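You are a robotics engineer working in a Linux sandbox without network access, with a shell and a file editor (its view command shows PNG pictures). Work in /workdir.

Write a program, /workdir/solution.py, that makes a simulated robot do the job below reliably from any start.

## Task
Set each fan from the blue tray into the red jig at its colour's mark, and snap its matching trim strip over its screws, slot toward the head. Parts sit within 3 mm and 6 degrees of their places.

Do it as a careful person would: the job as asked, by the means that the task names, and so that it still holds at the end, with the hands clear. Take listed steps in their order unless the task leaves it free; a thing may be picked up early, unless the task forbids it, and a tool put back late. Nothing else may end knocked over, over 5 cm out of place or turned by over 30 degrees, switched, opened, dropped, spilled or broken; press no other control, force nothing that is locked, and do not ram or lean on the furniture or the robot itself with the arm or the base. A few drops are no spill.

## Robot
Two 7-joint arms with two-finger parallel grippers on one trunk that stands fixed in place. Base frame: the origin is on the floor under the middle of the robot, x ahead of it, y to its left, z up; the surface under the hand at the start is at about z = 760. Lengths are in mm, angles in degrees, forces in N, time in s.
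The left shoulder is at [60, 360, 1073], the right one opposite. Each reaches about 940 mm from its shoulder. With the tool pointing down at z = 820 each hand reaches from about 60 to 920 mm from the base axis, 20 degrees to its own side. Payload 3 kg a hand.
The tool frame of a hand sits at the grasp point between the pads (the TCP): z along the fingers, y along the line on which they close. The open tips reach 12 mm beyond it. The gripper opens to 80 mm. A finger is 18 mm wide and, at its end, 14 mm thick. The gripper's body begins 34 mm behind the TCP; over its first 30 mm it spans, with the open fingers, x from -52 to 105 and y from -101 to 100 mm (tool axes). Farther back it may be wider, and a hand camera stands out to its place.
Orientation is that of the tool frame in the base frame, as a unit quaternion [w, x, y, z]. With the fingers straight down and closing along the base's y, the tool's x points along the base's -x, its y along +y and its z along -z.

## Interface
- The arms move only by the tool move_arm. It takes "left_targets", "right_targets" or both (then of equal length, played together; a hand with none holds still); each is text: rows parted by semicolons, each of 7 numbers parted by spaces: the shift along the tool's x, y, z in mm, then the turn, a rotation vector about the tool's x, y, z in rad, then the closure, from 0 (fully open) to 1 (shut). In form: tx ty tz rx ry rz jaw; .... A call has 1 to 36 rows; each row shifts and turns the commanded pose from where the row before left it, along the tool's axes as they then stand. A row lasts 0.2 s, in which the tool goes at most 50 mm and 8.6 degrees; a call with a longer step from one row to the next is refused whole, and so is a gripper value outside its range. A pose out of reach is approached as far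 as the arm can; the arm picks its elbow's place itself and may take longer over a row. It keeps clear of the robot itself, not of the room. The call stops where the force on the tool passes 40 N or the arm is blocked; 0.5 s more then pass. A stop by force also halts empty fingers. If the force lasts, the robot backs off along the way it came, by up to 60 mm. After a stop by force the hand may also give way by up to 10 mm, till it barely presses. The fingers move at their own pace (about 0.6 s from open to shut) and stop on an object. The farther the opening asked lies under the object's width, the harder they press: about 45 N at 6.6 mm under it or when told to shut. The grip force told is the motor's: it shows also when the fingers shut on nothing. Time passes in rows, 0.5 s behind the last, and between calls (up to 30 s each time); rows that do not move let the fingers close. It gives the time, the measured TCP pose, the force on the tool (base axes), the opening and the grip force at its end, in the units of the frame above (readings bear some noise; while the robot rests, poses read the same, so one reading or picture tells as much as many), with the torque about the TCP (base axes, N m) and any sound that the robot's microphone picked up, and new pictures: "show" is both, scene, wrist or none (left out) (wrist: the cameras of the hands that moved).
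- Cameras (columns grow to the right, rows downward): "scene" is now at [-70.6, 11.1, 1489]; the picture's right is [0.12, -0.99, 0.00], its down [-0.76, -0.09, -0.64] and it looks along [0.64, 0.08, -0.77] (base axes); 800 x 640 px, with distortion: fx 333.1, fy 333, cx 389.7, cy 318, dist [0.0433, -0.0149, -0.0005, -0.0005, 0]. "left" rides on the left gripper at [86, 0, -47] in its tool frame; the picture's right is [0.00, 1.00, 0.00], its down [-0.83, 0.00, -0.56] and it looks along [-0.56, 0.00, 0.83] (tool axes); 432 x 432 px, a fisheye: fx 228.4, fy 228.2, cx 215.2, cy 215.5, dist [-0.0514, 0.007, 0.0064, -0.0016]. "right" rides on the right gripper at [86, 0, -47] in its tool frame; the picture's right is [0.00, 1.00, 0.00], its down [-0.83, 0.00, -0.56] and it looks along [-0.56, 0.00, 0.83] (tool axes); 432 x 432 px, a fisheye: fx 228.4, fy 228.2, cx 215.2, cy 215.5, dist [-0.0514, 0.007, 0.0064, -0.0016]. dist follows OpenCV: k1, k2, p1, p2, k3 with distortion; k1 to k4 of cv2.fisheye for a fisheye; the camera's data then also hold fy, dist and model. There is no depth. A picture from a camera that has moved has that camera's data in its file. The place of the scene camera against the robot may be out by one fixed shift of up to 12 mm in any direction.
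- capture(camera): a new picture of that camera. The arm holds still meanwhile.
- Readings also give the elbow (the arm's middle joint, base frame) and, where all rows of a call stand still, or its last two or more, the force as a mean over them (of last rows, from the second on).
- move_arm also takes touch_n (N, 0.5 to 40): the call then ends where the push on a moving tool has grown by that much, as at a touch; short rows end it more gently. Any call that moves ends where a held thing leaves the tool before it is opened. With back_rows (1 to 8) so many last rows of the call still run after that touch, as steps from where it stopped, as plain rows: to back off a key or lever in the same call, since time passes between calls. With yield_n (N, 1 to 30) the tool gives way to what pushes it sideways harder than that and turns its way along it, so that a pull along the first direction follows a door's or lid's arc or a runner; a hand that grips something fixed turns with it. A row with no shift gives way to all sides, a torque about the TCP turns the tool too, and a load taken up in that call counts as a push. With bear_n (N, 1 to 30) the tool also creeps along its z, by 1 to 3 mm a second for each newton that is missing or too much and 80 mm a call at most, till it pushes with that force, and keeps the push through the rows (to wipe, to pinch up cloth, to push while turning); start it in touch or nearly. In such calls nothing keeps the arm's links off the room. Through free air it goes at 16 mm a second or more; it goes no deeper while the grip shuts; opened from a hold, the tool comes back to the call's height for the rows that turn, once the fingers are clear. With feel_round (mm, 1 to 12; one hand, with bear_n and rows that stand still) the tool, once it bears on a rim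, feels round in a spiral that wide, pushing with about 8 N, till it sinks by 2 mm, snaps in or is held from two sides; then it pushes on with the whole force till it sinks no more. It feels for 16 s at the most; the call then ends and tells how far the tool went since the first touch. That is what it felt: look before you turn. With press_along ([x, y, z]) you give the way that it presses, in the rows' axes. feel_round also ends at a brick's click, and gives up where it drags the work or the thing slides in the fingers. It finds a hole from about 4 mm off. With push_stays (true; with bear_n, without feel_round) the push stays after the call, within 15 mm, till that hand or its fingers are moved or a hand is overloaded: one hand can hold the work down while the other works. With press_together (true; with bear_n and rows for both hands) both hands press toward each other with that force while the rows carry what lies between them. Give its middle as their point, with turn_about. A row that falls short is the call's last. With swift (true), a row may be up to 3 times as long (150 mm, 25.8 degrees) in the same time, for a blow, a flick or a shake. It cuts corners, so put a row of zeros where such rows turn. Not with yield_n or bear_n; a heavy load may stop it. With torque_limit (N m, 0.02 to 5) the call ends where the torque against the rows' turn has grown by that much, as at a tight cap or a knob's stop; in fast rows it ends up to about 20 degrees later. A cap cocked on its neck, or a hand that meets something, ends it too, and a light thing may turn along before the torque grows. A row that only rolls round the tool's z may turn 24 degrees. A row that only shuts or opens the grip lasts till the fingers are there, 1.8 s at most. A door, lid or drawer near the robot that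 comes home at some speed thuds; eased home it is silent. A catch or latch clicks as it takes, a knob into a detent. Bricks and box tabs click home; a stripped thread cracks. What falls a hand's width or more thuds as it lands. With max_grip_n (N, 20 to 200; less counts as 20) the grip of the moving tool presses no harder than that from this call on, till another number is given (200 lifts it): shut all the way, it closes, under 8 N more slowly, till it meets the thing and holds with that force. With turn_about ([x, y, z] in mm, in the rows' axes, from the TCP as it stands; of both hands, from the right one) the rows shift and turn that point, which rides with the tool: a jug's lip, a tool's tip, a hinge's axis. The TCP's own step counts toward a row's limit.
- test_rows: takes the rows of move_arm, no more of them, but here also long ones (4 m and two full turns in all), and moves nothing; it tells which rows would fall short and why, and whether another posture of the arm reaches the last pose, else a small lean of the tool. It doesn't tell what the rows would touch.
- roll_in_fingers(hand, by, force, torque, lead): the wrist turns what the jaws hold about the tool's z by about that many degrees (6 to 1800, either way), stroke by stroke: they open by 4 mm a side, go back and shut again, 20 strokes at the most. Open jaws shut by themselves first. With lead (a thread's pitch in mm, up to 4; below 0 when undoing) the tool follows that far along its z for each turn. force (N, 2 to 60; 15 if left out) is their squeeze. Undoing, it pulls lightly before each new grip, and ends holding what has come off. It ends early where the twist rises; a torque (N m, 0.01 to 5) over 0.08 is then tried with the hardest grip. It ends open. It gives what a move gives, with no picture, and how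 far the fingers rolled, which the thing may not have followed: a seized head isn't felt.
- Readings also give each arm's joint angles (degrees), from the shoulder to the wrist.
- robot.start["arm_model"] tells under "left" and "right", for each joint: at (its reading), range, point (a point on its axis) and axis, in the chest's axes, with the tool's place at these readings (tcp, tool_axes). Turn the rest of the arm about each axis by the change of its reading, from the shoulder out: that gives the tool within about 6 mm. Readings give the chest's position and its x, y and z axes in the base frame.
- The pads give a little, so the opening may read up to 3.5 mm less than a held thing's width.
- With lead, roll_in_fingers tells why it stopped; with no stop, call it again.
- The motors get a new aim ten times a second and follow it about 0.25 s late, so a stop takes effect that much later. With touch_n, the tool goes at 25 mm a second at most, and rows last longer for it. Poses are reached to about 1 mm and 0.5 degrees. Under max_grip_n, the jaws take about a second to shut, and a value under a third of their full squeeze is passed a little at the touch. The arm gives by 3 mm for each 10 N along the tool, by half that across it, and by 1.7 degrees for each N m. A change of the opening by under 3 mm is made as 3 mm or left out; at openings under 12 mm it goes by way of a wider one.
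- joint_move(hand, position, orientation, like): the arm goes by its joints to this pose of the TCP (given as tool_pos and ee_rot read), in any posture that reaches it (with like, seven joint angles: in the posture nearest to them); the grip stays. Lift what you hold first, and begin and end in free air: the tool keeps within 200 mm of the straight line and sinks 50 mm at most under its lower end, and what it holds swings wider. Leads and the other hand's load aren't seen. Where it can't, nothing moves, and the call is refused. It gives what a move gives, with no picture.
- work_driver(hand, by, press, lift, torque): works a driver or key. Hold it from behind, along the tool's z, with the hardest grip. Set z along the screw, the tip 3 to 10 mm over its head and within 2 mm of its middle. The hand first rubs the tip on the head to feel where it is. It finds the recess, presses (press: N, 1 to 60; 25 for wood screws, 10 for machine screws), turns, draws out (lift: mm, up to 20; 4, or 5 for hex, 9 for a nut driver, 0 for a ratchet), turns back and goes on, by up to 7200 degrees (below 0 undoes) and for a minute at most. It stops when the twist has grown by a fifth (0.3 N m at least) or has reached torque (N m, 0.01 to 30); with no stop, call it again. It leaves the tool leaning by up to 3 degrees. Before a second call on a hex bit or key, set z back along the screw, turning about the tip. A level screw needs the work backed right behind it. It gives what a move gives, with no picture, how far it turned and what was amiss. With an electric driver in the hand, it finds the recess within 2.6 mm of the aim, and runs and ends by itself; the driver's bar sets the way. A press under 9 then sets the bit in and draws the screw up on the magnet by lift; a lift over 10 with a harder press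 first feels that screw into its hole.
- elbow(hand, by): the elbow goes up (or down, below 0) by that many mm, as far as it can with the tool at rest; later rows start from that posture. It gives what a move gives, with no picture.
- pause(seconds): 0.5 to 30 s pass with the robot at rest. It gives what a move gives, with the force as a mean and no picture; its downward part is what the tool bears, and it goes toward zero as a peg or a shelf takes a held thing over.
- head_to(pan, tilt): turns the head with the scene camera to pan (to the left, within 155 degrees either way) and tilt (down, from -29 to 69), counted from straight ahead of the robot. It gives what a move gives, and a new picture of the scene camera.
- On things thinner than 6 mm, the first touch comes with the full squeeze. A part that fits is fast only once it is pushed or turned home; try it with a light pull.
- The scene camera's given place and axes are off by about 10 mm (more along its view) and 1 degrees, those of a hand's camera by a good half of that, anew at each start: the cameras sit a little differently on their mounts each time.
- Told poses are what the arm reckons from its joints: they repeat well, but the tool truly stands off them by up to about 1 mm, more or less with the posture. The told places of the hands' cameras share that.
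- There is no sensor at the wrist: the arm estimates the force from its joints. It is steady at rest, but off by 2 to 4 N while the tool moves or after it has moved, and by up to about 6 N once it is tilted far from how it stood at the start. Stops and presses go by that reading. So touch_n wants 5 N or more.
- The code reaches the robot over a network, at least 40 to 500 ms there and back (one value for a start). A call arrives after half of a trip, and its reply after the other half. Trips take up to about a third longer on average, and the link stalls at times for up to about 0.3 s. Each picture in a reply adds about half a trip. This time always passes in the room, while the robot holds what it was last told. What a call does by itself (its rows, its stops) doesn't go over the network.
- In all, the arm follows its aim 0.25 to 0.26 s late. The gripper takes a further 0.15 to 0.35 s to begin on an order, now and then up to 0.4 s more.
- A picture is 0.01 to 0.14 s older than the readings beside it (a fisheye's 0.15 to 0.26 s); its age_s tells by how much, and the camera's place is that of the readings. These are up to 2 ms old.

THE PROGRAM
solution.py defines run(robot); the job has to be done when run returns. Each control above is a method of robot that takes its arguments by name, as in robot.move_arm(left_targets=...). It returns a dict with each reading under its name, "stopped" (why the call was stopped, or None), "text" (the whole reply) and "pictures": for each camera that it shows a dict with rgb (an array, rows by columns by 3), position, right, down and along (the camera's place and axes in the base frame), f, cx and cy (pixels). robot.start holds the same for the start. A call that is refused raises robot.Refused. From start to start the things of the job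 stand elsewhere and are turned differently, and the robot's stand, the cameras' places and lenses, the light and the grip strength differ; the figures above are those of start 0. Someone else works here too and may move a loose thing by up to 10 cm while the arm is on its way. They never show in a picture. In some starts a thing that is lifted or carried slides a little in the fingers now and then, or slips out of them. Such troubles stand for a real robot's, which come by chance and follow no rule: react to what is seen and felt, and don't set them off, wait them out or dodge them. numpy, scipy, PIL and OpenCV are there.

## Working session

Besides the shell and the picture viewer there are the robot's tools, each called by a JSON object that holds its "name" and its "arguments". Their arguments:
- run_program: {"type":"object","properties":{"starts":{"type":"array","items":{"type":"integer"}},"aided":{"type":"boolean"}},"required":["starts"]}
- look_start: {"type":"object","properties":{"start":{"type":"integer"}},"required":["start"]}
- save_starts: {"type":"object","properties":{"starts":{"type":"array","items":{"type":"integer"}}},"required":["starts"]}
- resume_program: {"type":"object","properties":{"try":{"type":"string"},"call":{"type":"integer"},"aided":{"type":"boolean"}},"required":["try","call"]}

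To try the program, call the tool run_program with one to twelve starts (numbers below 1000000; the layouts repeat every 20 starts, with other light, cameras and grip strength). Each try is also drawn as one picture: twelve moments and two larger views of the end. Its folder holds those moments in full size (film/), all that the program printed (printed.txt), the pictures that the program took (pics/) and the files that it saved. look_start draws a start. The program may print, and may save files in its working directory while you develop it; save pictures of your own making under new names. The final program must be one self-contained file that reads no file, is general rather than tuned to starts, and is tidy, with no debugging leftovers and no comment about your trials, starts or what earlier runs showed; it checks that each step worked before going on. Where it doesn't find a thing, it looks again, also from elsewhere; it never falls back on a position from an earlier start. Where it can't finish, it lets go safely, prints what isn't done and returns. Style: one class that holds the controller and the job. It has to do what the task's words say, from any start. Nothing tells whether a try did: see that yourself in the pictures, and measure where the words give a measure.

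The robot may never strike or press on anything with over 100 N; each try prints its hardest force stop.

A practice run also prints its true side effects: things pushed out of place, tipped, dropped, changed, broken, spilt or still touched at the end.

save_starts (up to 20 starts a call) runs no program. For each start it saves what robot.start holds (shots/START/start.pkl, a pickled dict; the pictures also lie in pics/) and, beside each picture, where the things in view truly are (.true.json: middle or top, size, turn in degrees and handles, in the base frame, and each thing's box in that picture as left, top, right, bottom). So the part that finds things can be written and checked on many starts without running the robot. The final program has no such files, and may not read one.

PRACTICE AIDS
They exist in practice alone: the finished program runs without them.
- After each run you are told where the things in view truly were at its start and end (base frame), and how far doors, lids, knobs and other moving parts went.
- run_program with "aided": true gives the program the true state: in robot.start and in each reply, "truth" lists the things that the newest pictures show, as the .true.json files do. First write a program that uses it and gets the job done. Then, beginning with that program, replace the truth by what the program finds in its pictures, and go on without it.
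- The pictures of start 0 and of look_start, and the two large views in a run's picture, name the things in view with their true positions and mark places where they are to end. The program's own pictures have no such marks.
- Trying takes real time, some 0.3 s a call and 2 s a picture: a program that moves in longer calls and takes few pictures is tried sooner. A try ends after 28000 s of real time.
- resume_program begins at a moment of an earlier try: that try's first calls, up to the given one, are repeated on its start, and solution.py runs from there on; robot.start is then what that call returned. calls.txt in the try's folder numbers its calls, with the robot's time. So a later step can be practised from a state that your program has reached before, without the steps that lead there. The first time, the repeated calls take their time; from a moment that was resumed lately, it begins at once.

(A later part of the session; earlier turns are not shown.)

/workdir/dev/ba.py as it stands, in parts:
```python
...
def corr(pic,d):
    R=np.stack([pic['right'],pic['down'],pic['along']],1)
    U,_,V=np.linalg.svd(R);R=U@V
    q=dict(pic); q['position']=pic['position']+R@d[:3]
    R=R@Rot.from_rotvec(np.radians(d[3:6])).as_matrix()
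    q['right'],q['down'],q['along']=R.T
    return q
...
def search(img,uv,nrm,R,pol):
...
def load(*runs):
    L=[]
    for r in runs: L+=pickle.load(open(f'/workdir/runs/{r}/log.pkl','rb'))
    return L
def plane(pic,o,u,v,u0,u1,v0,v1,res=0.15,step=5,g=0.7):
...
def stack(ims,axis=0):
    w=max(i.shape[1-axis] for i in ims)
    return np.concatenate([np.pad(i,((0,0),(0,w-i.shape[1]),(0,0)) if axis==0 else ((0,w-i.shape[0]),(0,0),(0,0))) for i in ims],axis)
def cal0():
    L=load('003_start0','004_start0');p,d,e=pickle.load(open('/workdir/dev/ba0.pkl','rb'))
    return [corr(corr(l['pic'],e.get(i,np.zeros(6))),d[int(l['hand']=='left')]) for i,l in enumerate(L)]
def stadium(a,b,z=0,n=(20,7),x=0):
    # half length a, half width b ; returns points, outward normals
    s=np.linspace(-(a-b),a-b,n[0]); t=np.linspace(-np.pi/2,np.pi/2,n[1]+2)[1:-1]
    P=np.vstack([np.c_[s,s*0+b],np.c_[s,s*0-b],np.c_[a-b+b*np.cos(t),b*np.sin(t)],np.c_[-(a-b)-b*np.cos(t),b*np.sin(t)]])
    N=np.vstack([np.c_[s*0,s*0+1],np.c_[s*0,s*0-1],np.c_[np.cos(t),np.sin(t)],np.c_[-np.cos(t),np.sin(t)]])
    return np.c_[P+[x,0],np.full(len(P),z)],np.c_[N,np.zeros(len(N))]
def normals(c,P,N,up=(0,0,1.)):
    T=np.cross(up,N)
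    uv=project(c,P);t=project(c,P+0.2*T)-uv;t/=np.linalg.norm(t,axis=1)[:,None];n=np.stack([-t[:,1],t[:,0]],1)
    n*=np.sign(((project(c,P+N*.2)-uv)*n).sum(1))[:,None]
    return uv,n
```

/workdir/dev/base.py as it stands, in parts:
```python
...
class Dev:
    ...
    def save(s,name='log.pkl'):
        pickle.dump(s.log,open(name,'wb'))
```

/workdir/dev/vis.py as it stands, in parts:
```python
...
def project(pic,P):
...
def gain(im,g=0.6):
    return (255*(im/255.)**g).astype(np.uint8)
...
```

View /workdir/view/a.png

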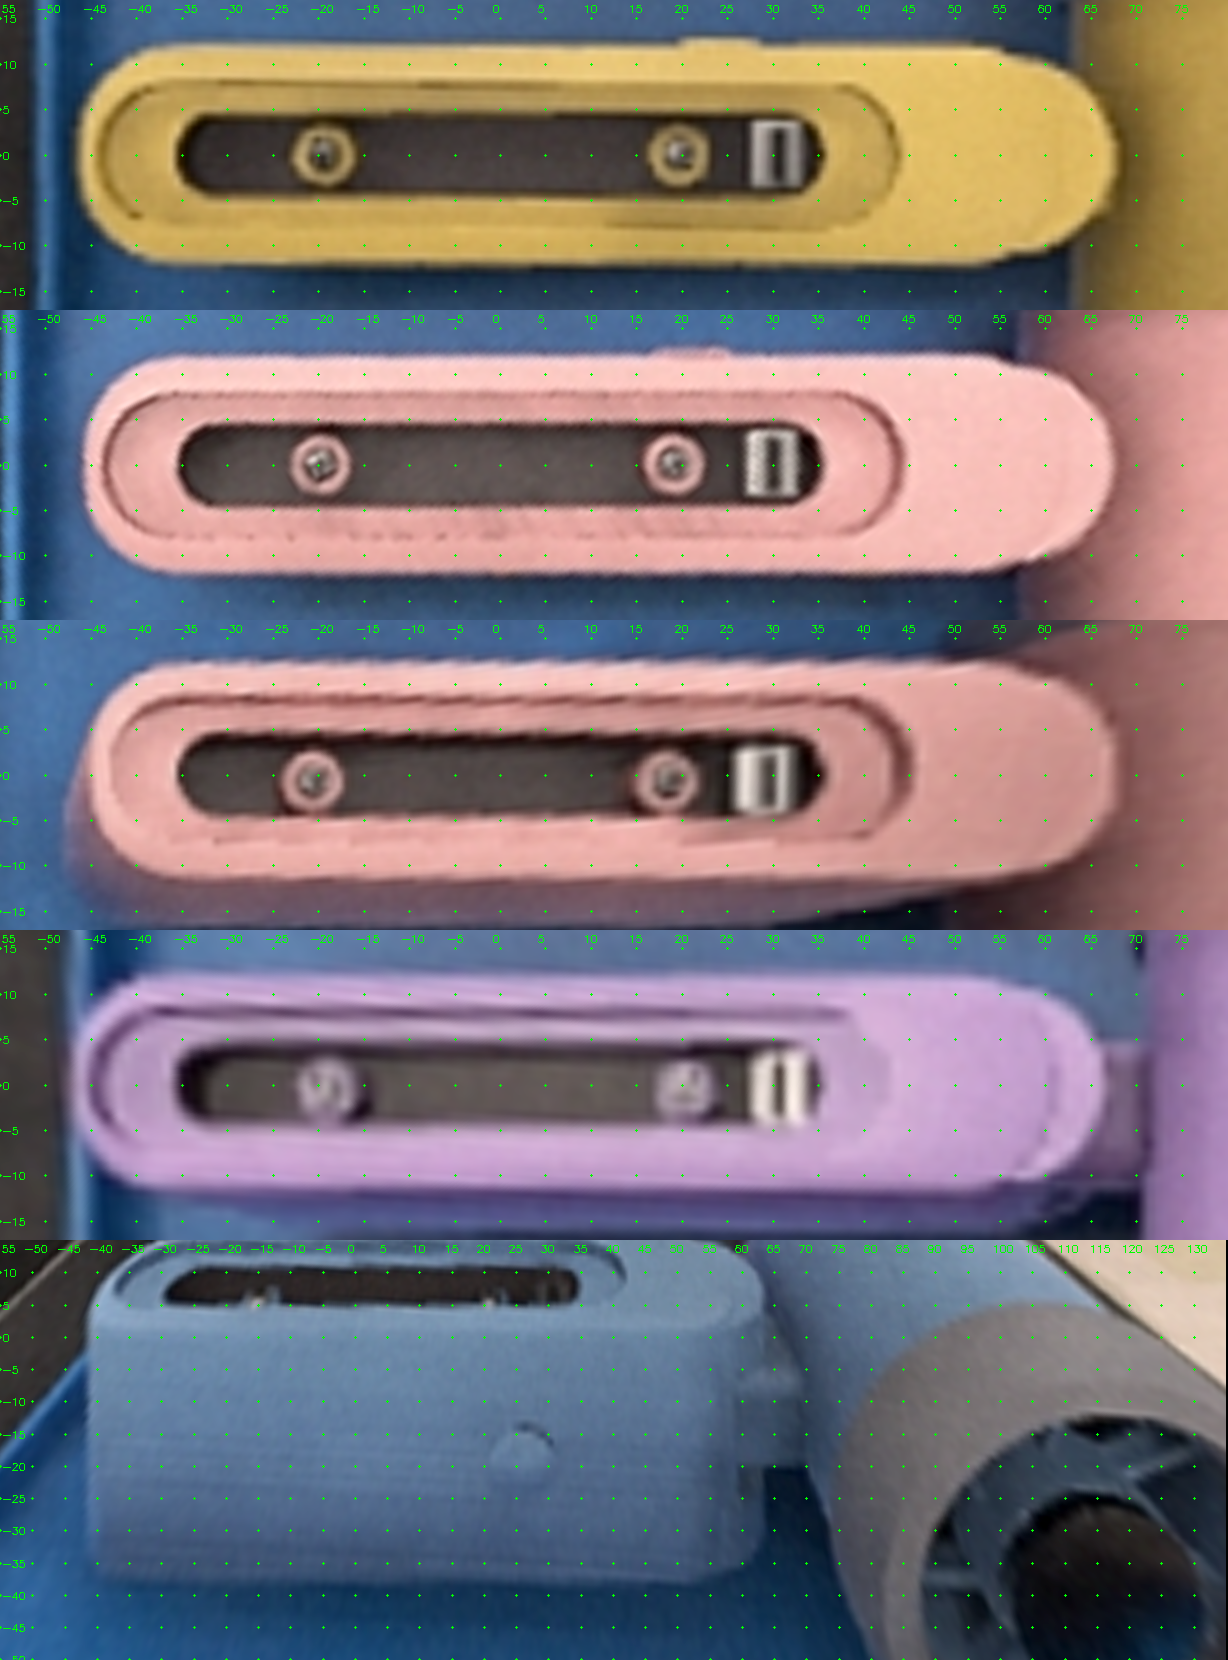

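```bash
cd /workdir/dev; cat > ba_strip.py <<'EOF'
from ba import *
C=cal0()
views=[0,1,2,3,4,5,25,27]
x=np.array([[494,y-0.7,780,0,0] for y in (-209,-253,-297,-341)],float).ravel()
x=np.r_[x,42.5,7,np.zeros(6*len(views))]
def mod(x):
    P,N=stadium(x[20],x[21]);Ps=[];Ns=[]
    for f in x[:20].reshape(4,5):
        R=Rot.from_euler('ZY',f[3:5],degrees=True).as_matrix();Ps.append(P@R.T+f[:3]);Ns.append(N@R.T)
    return np.vstack(Ps),np.vstack(Ns)
def cams(x): return [corr(C[i],e) for i,e in zip(views,x[22:].reshape(-1,6))]
for R in (4,4,3,2,2):
    P,N=mod(x);obs=[]
    for c in cams(x):
        uv,n=normals(c,P,N);img=c['rgb'].astype(np.float32);img=img-img.mean(2,keepdims=True)
        off,st=search(img,uv,n,R,None)
        sil=((c['position']-P)*N).sum(1)<5
        ok=(st>5)&(np.hypot(*(uv-216).T)<200)&(uv[:,1]<280)&sil
        obs.append((ok,(uv+off[:,None]*n)[ok],n[ok]))
    def res(x):
        P,N=mod(x)
        return np.concatenate([((project(c,P[ok])-q)*n).sum(1) for c,(ok,q,n) in zip(cams(x),obs)]+[(x[22:].reshape(-1,6)/[.3,.3,.3,.05,.05,.05]).ravel()*(1 if R<5 else 10)])
    sol=least_squares(res,x,loss='soft_l1',f_scale=max(0.3,R/6),max_nfev=8);x=sol.x
    n=sum(o[0].sum() for o in obs);print(R,n,np.median(abs(sol.fun[:n])))
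print(x[:20].reshape(4,5),x[20:22]);print(x[22:].reshape(-1,6))
cs=cams(x);ims=[]
for k,v in ((0,3),(1,3),(3,5)):
    f=x[:20].reshape(4,5)[k];R=Rot.from_euler('ZY',f[3:5],degrees=True).as_matrix()
    ims.append(plane(cs[v],f[:3],R[:,0],R[:,1],-50,50,-11,11,0.08,g=0.6))
for k in (3,2):
    f=x[:20].reshape(4,5)[k];R=Rot.from_euler('ZY',f[3:5],degrees=True).as_matrix()
    ims.append(plane(C[21],f[:3]-4.5*R[:,1],R[:,0],R[:,2],-50,50,-20,8,0.08,g=0.5))
Image.fromarray(stack(ims)).save('../view/a.png')
EOF
python3 ba_strip.py
```

```text
4 902 0.07991153527491529
4 904 0.07867063460644064
3 903 0.0797577843110221
2 903 0.07806807674712386
2 903 0.0785583633621004
[[ 493.99 -209.74  778.97    0.01    0.  ]
 [ 494.07 -253.71  779.09   -0.04    0.13]
 [ 493.94 -297.66  779.04   -0.07   -0.07]
 [ 493.91 -341.64  779.09   -0.1     0.05]] [42.61  7.19]
[[ 0.01 -0.07 -0.06  0.01  0.    0.  ]
 [-0.03 -0.02 -0.03  0.   -0.   -0.  ]
 [-0.    0.11 -0.05 -0.01  0.   -0.  ]
 [ 0.03 -0.03  0.16  0.    0.    0.  ]
 [ 0.03 -0.03  0.18  0.    0.    0.01]
 [ 0.09  0.12  0.01 -0.    0.   -0.  ]
 [-0.04 -0.02 -0.07  0.   -0.   -0.  ]
 [-0.08  0.17  0.01 -0.01 -0.   -0.  ]]
```

View /workdir/view/a.png

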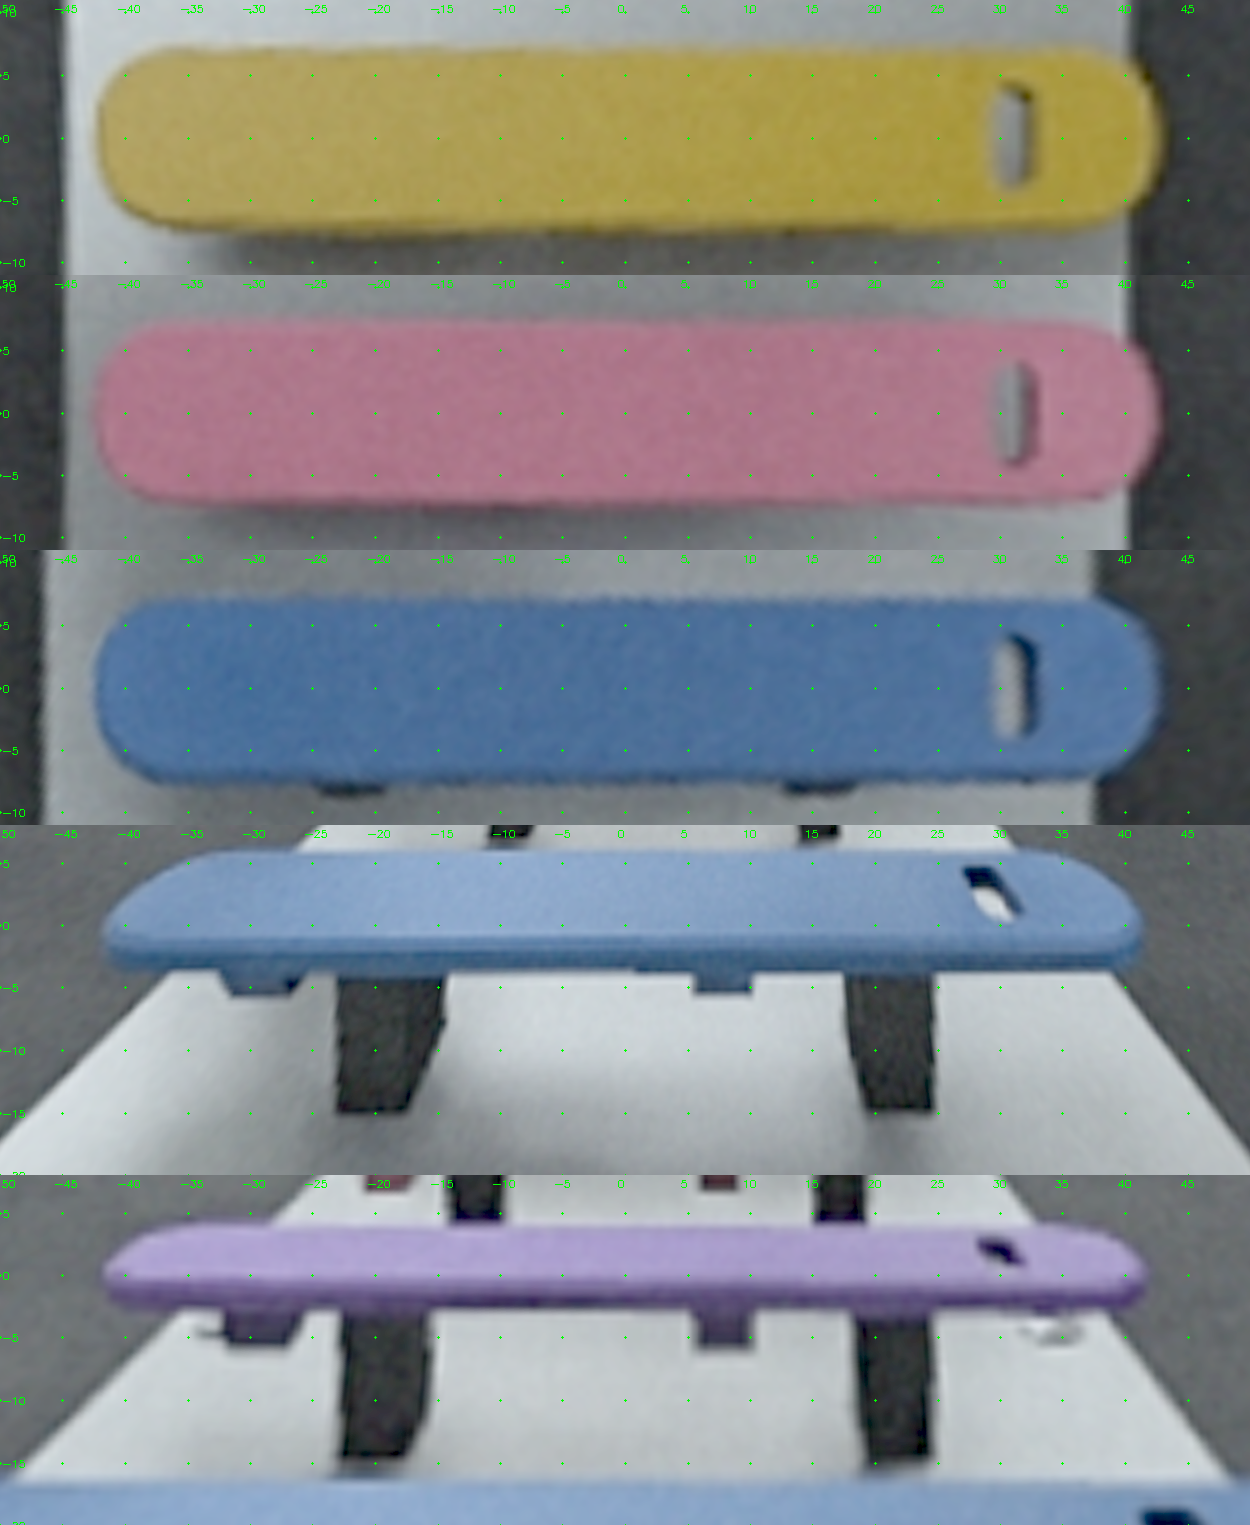

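```bash
cd /workdir; cat > dev/base.py <<'EOF'
import numpy as np, pickle, time
from scipy.spatial.transform import Rotation as Rot
np.set_printoptions(precision=2,suppress=True,linewidth=200)
DOWN = np.array([[-1.,0,0],[0,1,0],[0,0,-1]])
def down(yaw=0., pitch=0., roll=0.):
    return (Rot.from_euler('z',yaw,degrees=True)*Rot.from_euler('y',pitch,degrees=True)*Rot.from_euler('x',roll,degrees=True)).as_matrix()@DOWN

class Dev:
    def __init__(s, robot):
        s.r=robot; s.last=robot.start; s.jaw={'left':0.,'right':0.}; s.log=[]
        for h in s.jaw:
            s.jaw[h]=0. if s.last[h+'_gripper_width']>78 else 1-s.last[h+'_gripper_width']/80
        s.cmd={h:s.pose(h) for h in s.jaw}
    def pose(s,h):
        q=s.last[h+'_ee_rot']
        return np.array(s.last[h+'_tool_pos'],float), Rot.from_quat([q[1],q[2],q[3],q[0]]).as_matrix()
    def rows(s,h,p,R,step=40,jaw=None,n=None):
        p0,R0=s.cmd[h]
        rv=Rot.from_matrix(R0.T@R).as_rotvec()
        n=n or int(max(1,np.ceil(np.linalg.norm(p-p0)/step),np.ceil(np.degrees(np.linalg.norm(rv))/8)))
        if jaw is not None: s.jaw[h]=jaw
        out=[];Rc=R0
        for i in range(n):
            d=Rc.T@((p-p0)/n)
            out.append([*d,*(rv/n),s.jaw[h]])
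            Rc=Rc@Rot.from_rotvec(rv/n).as_matrix()
        return out
    def txt(s,rows): return '; '.join(' '.join(f'{v:.5f}' for v in r) for r in rows)
    def go(s,h,p=None,R=None,step=40,jaw=None,hold=0,**kw):
        p=np.array(s.cmd[h][0] if p is None else p,float)
        if R is None: R=s.cmd[h][1]
        rows=s.rows(h,p,R,step,jaw)+[[0,0,0,0,0,0,s.jaw[h]]]*hold
        s.last=s.r.move_arm(**{h+'_targets':s.txt(rows)},**kw)
        p0=s.cmd[h][0]
        s.cmd[h]=(p,R)
        if s.last['stopped']:
            u=p-p0;u/=max(np.linalg.norm(u),1e-9)
            s.cmd[h]=(p0+u*(u@(s.pose(h)[0]-p0)),R)
        s.rep(h,p,R)
        return s.last
    def by(s,h,d,**kw): return s.go(h,s.cmd[h][0]+d,**kw)
    def rep(s,h,p=None,R=None):
        l=s.last
        e=''
        if p is not None:
            pp,RR=s.pose(h); e=f'err {np.round(pp-p,1)} {np.degrees(Rot.from_matrix(RR@R.T).as_rotvec()).round(2)}'
        print(f"t={l['time_s']} {h[0]} {l[h+'_tool_pos']} F={l[h+'_contact_force']} T={l[h+'_wrist_torque']} w={l[h+'_gripper_width']} g={l[h+'_grip_force']} {e} {l['stopped'] or ''}")
        extra=[x for x in l['text'].split('\n') if x.split(':')[0] not in s.r.start and 'joints allow' not in x and 'mean force' not in x and not x.startswith('stopped')]
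        if extra: print('    ',extra)
    def snap(s,h,tag=''):
        r=s.r.capture(camera=h)
        pic=r['pictures'][h]
        rec=dict(tag=tag,pic=pic,hand=h,truth=r.get('truth'),last={k:v for k,v in s.last.items() if k not in('pictures','truth')})
        s.log.append(rec)
        print('snap',len(s.log)-1,tag)
        return pic
    def save(s,name='log.pkl'):
        pickle.dump(s.log,open(name,'wb'))
EOF
cat > dev/explore3.py <<'EOF'
def run(robot):
    d=Dev(robot)
    try: job(d)
    finally: d.save()
def job(d):
    h='left'
    Rf=down(1.2,-3.25)
    G=np.array([461.07,272,803.4])+Rf@[-7,0,10]
    d.go(h,G+[0,0,60],Rf,jaw=0.45,hold=1); d.snap(h,'above fan')
    d.go(h,G,step=15,hold=1); d.snap(h,'at fan')
    d.go(h,jaw=1,hold=5); d.snap(h,'gripped')
    d.by(h,[0,0,70],step=15,hold=2); d.snap(h,'lifted')
    N=np.array([476+7,-38,775.5+38-10])
    d.go(h,N+[0,0,70],down(0),hold=2); d.snap(h,'over nest')
    d.go(h,N+[0,0,20],step=15,hold=1); d.snap(h,'over nest 20')
    d.go(h,N-[0,0,5],step=2,touch_n=6); d.snap(h,'in nest')
    for k in range(3): d.by(h,[0,0,-1],hold=2)
    d.by(h,[0,0,2],hold=2)
    d.go(h,jaw=0.45,hold=5); d.snap(h,'released')
    d.by(h,[0,0,50],step=15); 
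    d.go(h,(540,-38,870),down(0,15),hold=1); d.snap(h,'look')
    d.go(h,(500,350,1000),down(0))
    h='right'
    d.go(h,(540,-38,870),down(0,15),jaw=0.67,hold=1); d.snap(h,'look')
    S=np.array([494,-209.7,779.7+12-3.0])
    d.go(h,S+[0,0,60],down(0))
    for st in (1,1,1,3,3,3,8,8,8):
        d.go(h,S+[0,0,20]); d.go(h,S+[0,0,12],step=st)
    d.go(h,S,step=3,hold=1); d.snap(h,'at strip')
    d.go(h,jaw=1,hold=5); d.snap(h,'gripped')
    d.by(h,[0,0,30],step=5,hold=2); d.snap(h,'lifted')
    d.by(h,[0,0,50])
    T=np.array([475.2,-39,775.5+40+12-3])
    d.go(h,T+[50,0,30],hold=1); d.snap(h,'view')
    d.go(h,T+[0,0,30]); d.go(h,T+[0,0,10],step=5,hold=1); d.snap(h,'hover')
    d.go(h,T-[0,0,5],step=1,touch_n=5); d.snap(h,'touch')
    for k in range(3): d.by(h,[0,0,-1],hold=2)
    d.by(h,[0,0,2],hold=2)
    d.go(h,jaw=0.75,hold=5); d.snap(h,'released')
    d.by(h,[0,0,15],step=5)
    d.go(h,(540,-38,870),down(0,15),jaw=1,hold=1); d.snap(h,'look')
    d.go(h,T+[-10,0,15],down(0),hold=1); d.snap(h,'over')
    d.go(h,T+[-10,0,-5],step=1,touch_n=5)
    for k in range(14): d.by(h,[0,0,-1],hold=2)
    d.snap(h,'pressed')
    d.by(h,[0,0,30],step=5)
    d.go(h,(540,-38,870),down(0,15),jaw=1,hold=1); d.snap(h,'look')
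    d.go(h,(480,-30,860),down(90,-15),jaw=0,hold=1); d.snap(h,'side')
EOF
cat dev/base.py dev/explore3.py > solution.py
```

```text
(no output)
```

{"name": "run_program", "arguments": {"starts": [0], "aided": true}}

```text
start 0: the program ran to its end; ended at 133 s after 91 calls; force stops 0; side effects: none; picture: runs/005_start0/film.png
truly, at the start (base frame, mm): pink tray fan middle [502.0, 347.0, 789.0], turned 1.0 degrees; blue tray fan middle [499.0, 495.0, 789.0], turned 1.0 degrees; yellow tray fan middle [504.0, 273.0, 789.0], turned 1.0 degrees; purple tray fan middle [500.0, 421.0, 789.0], turned 1.0 degrees; pink trim strip middle [495.0, -253.0, 777.0], turned 0.0 degrees; blue trim strip middle [495.0, -341.0, 777.0], turned 0.0 degrees; yellow trim strip middle [495.0, -209.0, 777.0], turned 0.0 degrees; purple trim strip middle [495.0, -297.0, 777.0], turned 0.0 degrees; carton flap middle [777.0, -110.0, 950.0], turned to -0.0 degrees (shut 0.0, open 150.0); trim strip middle [715.0, 315.0, 801.0], turned 0.0 degrees; trim strip middle [715.0, 140.0, 801.0], turned 0.0 degrees; fan carton middle [780.0, -110.0, 855.0], turned -90.0 degrees; finished hand fan middle [726.0, 315.0, 783.0], turned 0.0 degrees; fan tray middle [502.0, 384.0, 767.0], turned -89.0 degrees; finished hand fan middle [726.0, 140.0, 783.0], turned 0.0 degrees; batch card middle [720.0, -270.0, 760.0], turned -90.0 degrees
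truly, at the end (base frame, mm): pink tray fan middle [502.0, 347.0, 789.0], turned 1.0 degrees; blue tray fan middle [499.0, 495.0, 789.0], turned 1.0 degrees; yellow tray fan middle [519.0, -38.0, 797.0], turned 0.0 degrees; purple tray fan middle [500.0, 421.0, 789.0], turned 1.0 degrees; pink trim strip middle [495.0, -253.0, 777.0], turned 0.0 degrees; blue trim strip middle [495.0, -341.0, 777.0], turned 0.0 degrees; yellow trim strip middle [478.0, -38.0, 813.0], turned 0.0 degrees; purple trim strip middle [495.0, -297.0, 777.0], turned 0.0 degrees; fan tray middle [502.0, 384.0, 767.0], turned -89.0 degrees; trim strip middle [715.0, 315.0, 801.0], turned 0.0 degrees; trim strip middle [715.0, 140.0, 801.0], turned 0.0 degrees; fan carton middle [780.0, 0.0, 855.0], turned -90.0 degrees; finished hand fan middle [726.0, 140.0, 783.0], turned 0.0 degrees; fan carton middle [780.0, -110.0, 855.0], turned -90.0 degrees; finished hand fan middle [726.0, 315.0, 783.0], turned 0.0 degrees; carton flap middle [777.0, -110.0, 950.0], turned to -0.0 degrees (shut 0.0, open 150.0)
truly, parts that move: carton flap turns from 0 (shut) to 150 (open) degrees: -0 at the start, -0 to -0 on the way, -0 at the end; fan head turns from 0 (shut) to 80 (open) degrees: 0 at the start, 0 to 0 on the way, 0 at the end; fan impeller turns from 0 (shut) to 360 (open) degrees: 0 at the start, 0 to 0 on the way, 0 at the end; carton flap turns from 0 (shut) to 150 (open) degrees: -0 at the start, -0 to -0 on the way, -0 at the end; carton flap turns from 0 (shut) to 150 (open) degrees: 125 at the start, 125 to 125 on the way, 125 at the end; top pedestal drawer slides from 0 (shut) to 455 (open) mm: 0 at the start, 0 to 0 on the way, 0 at the end
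.5, -1.3] T=[-0.04, -0.07, -0.01] w=0.0 g=33.1 err [-0.1  0.7 10. ] [-0.11 -0.11 -0.11] stopped in row 13 (right hand): the force on the tool changed by as much as was asked; the commanded pose now lies on the row's line, as far along as the tool got
t=105.2 r [465.2, -38.3, 829.4] F=[-0.9, 0.2, 0.7] T=[-0.03, -0.05, -0.03] w=0.0 g=33.1 err [0.  0.7 0.9] [-0.11 -0.11 -0.11] 
t=106.7 r [465.2, -38.2, 829.4] F=[-1.6, -0.2, 3.0] T=[-0.04, -0.05, -0.03] w=0.0 g=32.4 err [0.  0.8 1.9] [-0.11 -0.11 -0.11] 
t=108.2 r [465.3, -38.1, 829.3] F=[-2.2, -0.4, 5.2] T=[-0.05, -0.04, -0.04] w=0.0 g=32.9 err [0.1 0.9 2.8] [-0.11 -0.11 -0.11] 
t=109.6 r [465.4, -38.2, 829.2] F=[-3.1, 0.3, 7.4] T=[-0.05, -0.04, -0.04] w=0.0 g=33.6 err [0.2 0.8 3.7] [ 0.   -0.23 -0.11] 
t=111.1 r [465.5, -38.0, 829.2] F=[-4.3, -1.6, 9.8] T=[-0.1, 0.02, -0.05] w=0.0 g=32.7 err [0.3 1.  4.7] [ 0.   -0.23 -0.11] 
t=112.5 r [465.5, -38.0, 829.0] F=[-4.7, -0.8, 12.0] T=[-0.06, -0.02, -0.05] w=0.0 g=33.5 err [0.3 1.  5.5] [ 0.   -0.23 -0.11] 
t=114.0 r [465.5, -38.2, 829.0] F=[-5.3, -1.1, 14.1] T=[-0.04, -0.05, -0.05] w=0.0 g=32.9 err [0.3 0.8 6.5] [ 0.   -0.34 -0.11] 
t=115.5 r [465.5, -38.2, 829.0] F=[-5.3, -1.1, 14.2] T=[-0.05, -0.02, -0.06] w=0.0 g=33.1 err [0.3 0.8 7.5] [ 0.   -0.34 -0.11] 
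t=116.9 r [465.4, -38.2, 828.7] F=[-3.0, -0.4, 15.6] T=[-0.08, -0.03, -0.04] w=0.0 g=33.1 err [0.2 0.8 8.2] [ 0.11 -0.34 -0.11] 
t=118.4 r [465.2, -38.1, 828.2] F=[-6.8, -1.6, 19.0] T=[-0.13, 0.03, -0.05] w=0.0 g=33.4 err [0.  0.9 8.7] [ 0.   -0.23 -0.11] 
     ['heard: snap']
t=119.8 r [465.2, -38.0, 828.1] F=[-7.4, -2.3, 22.2] T=[-0.14, 0.03, -0.04] w=0.0 g=33.2 err [0.  1.  9.6] [ 0.   -0.34  0.  ] 
t=121.3 r [465.2, -38.0, 828.1] F=[-8.2, -2.8, 24.1] T=[-0.17, 0.08, -0.04] w=0.0 g=33.3 err [ 0.   1.  10.6] [ 0.   -0.34  0.  ] 
t=122.8 r [465.2, -38.0, 828.1] F=[-9.0, -3.4, 26.9] T=[-0.17, 0.07, -0.03] w=0.0 g=33.3 err [ 0.   1.  11.6] [ 0.   -0.34  0.  ] 
t=124.2 r [465.2, -38.0, 828.1] F=[-9.0, -3.4, 27.0] T=[-0.16, 0.06, -0.04] w=0.0 g=32.9 err [ 0.   1.  12.6] [ 0.   -0.34  0.  ] 
snap 19 pressed
t=126.8 r [465.1, -39.0, 845.7] F=[-0.2, 1.4, -1.2] T=[-0.1, -0.01, -0.12] w=0.0 g=32.6 err [-0.1  0.   0.2] [-0.11 -0.11 -0.11] 
t=128.2 r [539.4, -38.1, 869.8] F=[-0.2, 0.0, -1.8] T=[0.01, -0.03, 0.12] w=0.0 g=33.3 err [-0.6 -0.1 -0.2] [ 0.26 -0.07  0.2 ] 
snap 20 look
t=132.2 r [479.6, -29.3, 860.0] F=[1.1, -0.3, -0.3] T=[0.06, 0.2, 0.0] w=79.6 g=0.1 err [-0.4  0.7  0. ] [ 0.19 -0.06 -0.17] 
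snap 21 side
```

```bash
cd /workdir; sed -e 's/the force on the tool changed.*//' -e 's/ T=\[[^]]*\]//' runs/005_start0/printed.txt | head -85 | cut -c1-170; cd dev; python3 -c "
from ba import *
L=load('005_start0')
ims=[gain(l['pic']['rgb'],0.7) for l in L]
s=[0,2,3,4,5,6,7,8,9,11,12,13,14,15,16,17,19,20,21,21]
Image.fromarray(np.vstack([np.hstack([ims[i] for i in s[k:k+5]]) for k in range(0,20,5)])).resize((1800,1440),Image.LANCZOS).save('../view/a.png')
for t in L[20]['truth']+L[17]['truth']+L[8]['truth']:
    if 'yellow' in t['name']: print(t)
"
```

```text
t=2.3 l [468.7, 271.8, 854.1] F=[-0.5, 0.6, -0.3] w=44.1 g=0.1 err [ 0.1 -0.4  0.3] [-0.03 -0.07  0.06] 
snap 0 above fan
t=4.7 l [469.0, 271.9, 793.3] F=[0.5, 1.1, -0.7] w=44.1 g=0.1 err [ 0.4 -0.3 -0.5] [-0.15 -0.07  0.06] 
snap 1 at fan
t=7.7 l [468.9, 271.8, 793.4] F=[0.6, 1.0, -1.0] w=23.8 g=44.7 err [ 0.3 -0.4 -0.4] [-0.03 -0.07 -0.06] 
snap 2 gripped
t=10.5 l [468.3, 271.8, 863.9] F=[-1.0, 1.0, -1.8] w=23.8 g=44.7 err [-0.3 -0.4  0.1] [-0.03  0.04 -0.06] 
snap 3 lifted
t=13.9 l [483.6, -38.6, 874.0] F=[-0.4, 1.3, -1.9] w=23.8 g=44.4 err [ 0.6 -0.6  0.5] [-0.34  0.11  0.  ] 
snap 4 over nest
t=16.2 l [483.2, -38.1, 823.5] F=[-0.3, 1.9, -1.5] w=23.8 g=44.8 err [ 0.2 -0.1  0. ] [-0.11 -0.11  0.  ] 
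snap 5 over nest 20
t=20.3 l [483.5, -39.0, 803.2] F=[-0.3, 1.2, 0.7] w=23.8 g=45.0 err [ 0.5 -1.   4.7] [-0.11 -0.11  0.  ] stopped in row 13 (left hand): 
snap 6 in nest
t=22.3 l [483.5, -39.0, 803.2] F=[-0.7, 1.7, 3.1] w=23.8 g=45.0 err [ 0.5 -1.   1. ] [-0.11 -0.11  0.  ] 
t=23.9 l [483.5, -39.0, 803.2] F=[-1.5, 2.6, 5.7] w=23.8 g=44.6 err [ 0.5 -1.   2. ] [-0.23 -0.11  0.  ] 
t=25.3 l [483.5, -39.0, 803.2] F=[-1.3, 2.6, 5.4] w=23.8 g=44.6 err [ 0.5 -1.   3. ] [-0.23 -0.11  0.  ] 
t=26.8 l [483.6, -39.0, 803.2] F=[-0.6, 1.7, 3.5] w=23.8 g=45.1 err [ 0.6 -1.   1. ] [-0.11 -0.11  0.  ] 
t=29.7 l [483.5, -39.0, 803.2] F=[-0.4, 0.9, 0.8] w=43.7 g=0.1 err [ 0.5 -1.   1. ] [-0.11 -0.11  0.  ] 
snap 7 released
t=31.8 l [482.8, -38.4, 851.9] F=[-0.3, 1.7, -2.1] w=43.7 g=0.0 err [-0.2 -0.4 -0.3] [-0.11 -0.11  0.  ] 
t=33.3 l [540.7, -38.6, 870.3] F=[-0.9, 1.3, 0.1] w=43.7 g=0.2 err [ 0.7 -0.6  0.3] [0.03 0.06 0.23] 
snap 8 look
t=36.8 l [499.9, 349.7, 1000.0] F=[-0.4, 0.6, -0.9] w=43.7 g=0.0 err [-0.1 -0.3  0. ] [-0.34 -0.11  0.  ] 
t=39.3 r [540.0, -37.3, 869.7] F=[1.5, -0.3, -0.5] w=26.1 g=0.2 err [ 0.   0.7 -0.3] [-0.23 -0.07  0.03] 
snap 9 look
t=41.6 r [493.9, -209.8, 849.1] F=[-0.9, 0.9, -0.9] w=26.1 g=0.1 err [-0.1 -0.1  0.4] [ 0.23 -0.11  0.  ] 
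t=42.7 r [494.2, -208.9, 809.3] F=[0.9, 0.0, -0.6] w=26.1 g=0.0 err [0.2 0.8 0.6] [0.   0.11 0.  ] 
t=45.2 r [494.3, -209.0, 800.7] F=[-0.4, 1.1, 0.2] w=26.1 g=0.0 err [0.3 0.7 0. ] [0.   0.11 0.  ] 
t=46.3 r [494.4, -209.2, 808.3] F=[-0.7, 1.4, 0.0] w=26.1 g=0.0 err [ 0.4  0.5 -0.4] [ 0.    0.11 -0.11] 
t=48.7 r [494.2, -209.1, 801.1] F=[-1.4, 0.2, -1.0] w=26.1 g=0.1 err [0.2 0.6 0.4] [0.   0.11 0.  ] 
t=49.8 r [494.2, -209.3, 808.5] F=[0.0, 0.5, -2.6] w=26.1 g=0.0 err [ 0.2  0.4 -0.2] [ 0.    0.11 -0.11] 
t=52.3 r [494.3, -208.8, 800.7] F=[-1.9, 0.2, 0.3] w=26.1 g=0.0 err [0.3 0.9 0. ] [0.   0.11 0.  ] 
t=53.3 r [494.1, -208.8, 808.8] F=[-1.4, 0.6, -1.5] w=26.1 g=0.0 err [0.1 0.9 0.1] [ 0.    0.11 -0.11] 
t=54.8 r [494.0, -208.9, 801.0] F=[1.2, 0.0, -1.0] w=26.1 g=0.1 err [0.  0.8 0.3] [0.   0.11 0.  ] 
t=55.9 r [494.3, -209.1, 808.3] F=[0.9, 0.3, 0.3] w=26.1 g=0.1 err [ 0.3  0.6 -0.4] [ 0.    0.11 -0.11] 
t=57.3 r [494.4, -208.9, 800.9] F=[1.1, 1.0, 1.5] w=26.1 g=0.0 err [0.4 0.8 0.2] [0.   0.11 0.  ] 
t=58.5 r [494.2, -208.8, 809.2] F=[0.3, 0.5, -2.6] w=26.1 g=0.0 err [0.2 0.9 0.5] [ 0.    0.   -0.11] 
t=59.9 r [494.3, -209.0, 800.2] F=[0.7, -0.3, 1.2] w=26.1 g=0.0 err [ 0.3  0.7 -0.5] [0.   0.11 0.  ] 
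t=61.1 r [494.5, -209.9, 808.7] F=[0.1, 1.6, -2.2] w=26.1 g=0.0 err [ 0.5 -0.2  0. ] [ 0.    0.   -0.11] 
t=62.2 r [494.5, -209.7, 800.2] F=[0.3, 1.8, -0.9] w=26.1 g=0.2 err [ 0.5  0.  -0.5] [0.   0.11 0.  ] 
t=63.3 r [494.3, -210.0, 808.4] F=[-1.0, 0.7, -2.1] w=26.1 g=0.1 err [ 0.3 -0.3 -0.3] [ 0.    0.11 -0.11] 
t=64.3 r [494.4, -209.9, 800.5] F=[-0.9, 1.4, 0.5] w=26.1 g=0.1 err [ 0.4 -0.2 -0.2] [0. 0. 0.] 
t=65.4 r [494.1, -209.8, 808.2] F=[-0.4, 1.0, -1.8] w=26.1 g=0.1 err [ 0.1 -0.1 -0.5] [ 0.    0.11 -0.11] 
t=66.4 r [494.3, -209.6, 800.5] F=[1.1, 0.6, 1.4] w=26.1 g=0.2 err [ 0.3  0.1 -0.2] [0.   0.11 0.  ] 
t=68.3 r [494.0, -210.0, 788.4] F=[-0.8, 1.0, 0.7] w=26.1 g=0.1 err [ 0.  -0.3 -0.3] [ 0.    0.11 -0.11] 
snap 10 at strip
t=71.2 r [494.0, -209.6, 788.5] F=[0.2, 1.6, -0.4] w=13.3 g=44.9 err [ 0.   0.1 -0.2] [ 0.    0.11 -0.11] 
snap 11 gripped
t=74.2 r [493.9, -208.9, 817.8] F=[1.6, 0.7, -0.5] w=13.3 g=44.8 err [-0.1  0.8 -0.9] [ 0.    0.11 -0.11] 
snap 12 lifted
t=76.0 r [493.7, -209.4, 867.9] F=[-0.3, -1.8, -0.9] w=13.3 g=44.9 err [-0.3  0.3 -0.8] [ 0.    0.11 -0.11] 
t=78.1 r [524.7, -38.5, 854.6] F=[-1.7, 0.3, -1.5] w=13.3 g=45.0 err [-0.5  0.5  0.1] [0. 0. 0.] 
snap 13 view
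t=79.9 r [474.6, -39.0, 853.8] F=[1.0, 2.2, -0.9] w=13.3 g=45.2 err [-0.6  0.  -0.7] [ 0.    0.   -0.11] 
t=81.7 r [474.9, -38.9, 834.7] F=[-0.3, 0.2, 1.2] w=13.3 g=45.2 err [-0.3  0.1  0.2] [0. 0. 0.] 
snap 14 hover
t=85.3 r [475.2, -38.8, 828.6] F=[1.1, 0.7, -1.6] w=13.3 g=44.7 err [0.  0.2 9.1] [ 0.    0.11 -0.11] stopped in row 11 (right hand): 
snap 15 touch
t=87.5 r [475.3, -38.8, 828.6] F=[0.7, 0.5, 0.2] w=13.3 g=44.7 err [0.1 0.2 1. ] [ 0.    0.   -0.11] 
t=88.9 r [475.3, -38.7, 828.6] F=[0.1, -0.1, 2.6] w=13.3 g=44.7 err [0.1 0.3 2. ] [ 0.    0.   -0.11] 
t=90.4 r [475.4, -38.6, 828.6] F=[-0.4, -0.5, 5.0] w=13.3 g=44.8 err [0.2 0.4 3. ] [ 0.    0.   -0.11] 
t=91.8 r [475.5, -38.6, 828.6] F=[0.7, 0.3, 0.7] w=13.3 g=44.6 err [0.3 0.4 1. ] [ 0.    0.   -0.11] 
t=94.3 r [475.5, -38.5, 828.6] F=[0.7, 1.1, 0.5] w=20.3 g=0.1 err [0.3 0.5 1. ] [ 0.    0.   -0.11] 
snap 16 released
t=96.2 r [475.1, -38.9, 842.8] F=[-0.6, 0.4, -1.4] w=20.3 g=0.1 err [-0.1  0.1  0.2] [ 0.    0.   -0.11] 
t=97.7 r [540.0, -38.4, 869.3] F=[-2.0, 0.2, -0.6] w=0.0 g=32.8 err [ 0.  -0.4 -0.7] [0.24 0.17 0.08] 
snap 17 look
t=99.8 r [465.0, -38.8, 839.1] F=[1.1, 1.5, 1.0] w=0.0 g=33.1 err [-0.2  0.2 -0.4] [-0.11 -0.11 -0.11] 
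snap 18 over
t=103.8 r [465.1, -38.3, 829.5] F=[-0.7, 0.5, -1.3] w=0.0 g=33.1 err [-0.1  0.7 10. ] [-0.11 -0.11 -0.11] stopped in row 13 (right hand): 
t=105.2 r [465.2, -38.3, 829.4] F=[-0.9, 0.2, 0.7] w=0.0 g=33.1 err [0.  0.7 0.9] [-0.11 -0.11 -0.11] 
t=106.7 r [465.2, -38.2, 829.4] F=[-1.6, -0.2, 3.0] w=0.0 g=32.4 err [0.  0.8 1.9] [-0.11 -0.11 -0.11] 
t=108.2 r [465.3, -38.1, 829.3] F=[-2.2, -0.4, 5.2] w=0.0 g=32.9 err [0.1 0.9 2.8] [-0.11 -0.11 -0.11] 
t=109.6 r [465.4, -38.2, 829.2] F=[-3.1, 0.3, 7.4] w=0.0 g=33.6 err [0.2 0.8 3.7] [ 0.   -0.23 -0.11] 
t=111.1 r [465.5, -38.0, 829.2] F=[-4.3, -1.6, 9.8] w=0.0 g=32.7 err [0.3 1.  4.7] [ 0.   -0.23 -0.11] 
t=112.5 r [465.5, -38.0, 829.0] F=[-4.7, -0.8, 12.0] w=0.0 g=33.5 err [0.3 1.  5.5] [ 0.   -0.23 -0.11] 
t=114.0 r [465.5, -38.2, 829.0] F=[-5.3, -1.1, 14.1] w=0.0 g=32.9 err [0.3 0.8 6.5] [ 0.   -0.34 -0.11] 
t=115.5 r [465.5, -38.2, 829.0] F=[-5.3, -1.1, 14.2] w=0.0 g=33.1 err [0.3 0.8 7.5] [ 0.   -0.34 -0.11] 
t=116.9 r [465.4, -38.2, 828.7] F=[-3.0, -0.4, 15.6] w=0.0 g=33.1 err [0.2 0.8 8.2] [ 0.11 -0.34 -0.11] 
t=118.4 r [465.2, -38.1, 828.2] F=[-6.8, -1.6, 19.0] w=0.0 g=33.4 err [0.  0.9 8.7] [ 0.   -0.23 -0.11] 
     ['heard: snap']
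t=119.8 r [465.2, -38.0, 828.1] F=[-7.4, -2.3, 22.2] w=0.0 g=33.2 err [0.  1.  9.6] [ 0.   -0.34  0.  ] 
t=121.3 r [465.2, -38.0, 828.1] F=[-8.2, -2.8, 24.1] w=0.0 g=33.3 err [ 0.   1.  10.6] [ 0.   -0.34  0.  ] 
t=122.8 r [465.2, -38.0, 828.1] F=[-9.0, -3.4, 26.9] w=0.0 g=33.3 err [ 0.   1.  11.6] [ 0.   -0.34  0.  ] 
{'name': 'yellow tray fan', 'centre': [519.0, -38.0, 797.0], 'size': [174.0, 61.0, 57.0], 'yaw': 0.0, 'tilt': 0, 'foot_top_z': [768.0, 825.0]}
{'name': 'yellow trim strip', 'centre': [478.0, -38.0, 813.0], 'size': [85.0, 14.0, 7.0], 'yaw': 0.0, 'tilt': 0, 'foot_top_z': [809.0, 816.0]}
{'name': 'yellow tray fan', 'centre': [518.0, -38.0, 797.0], 'size': [174.0, 61.0, 57.0], 'yaw': 0.0, 'tilt': 0, 'foot_top_z': [768.0, 825.0]}
{'name': 'yellow trim strip', 'centre': [478.0, -38.0, 814.0], 'size': [85.0, 14.0, 7.0], 'yaw': 0.0, 'tilt': 0, 'foot_top_z': [810.0, 818.0]}
{'name': 'yellow tray fan', 'centre': [518.0, -38.0, 797.0], 'size': [174.0, 61.0, 57.0], 'yaw': 0.0, 'tilt': 0, 'foot_top_z': [768.0, 825.0]}
{'name': 'yellow trim strip', 'centre': [495.0, -209.0, 777.0], 'size': [85.0, 14.0, 7.0], 'yaw': 0.0, 'tilt': 0, 'foot_top_z': [773.0, 780.0]}
```

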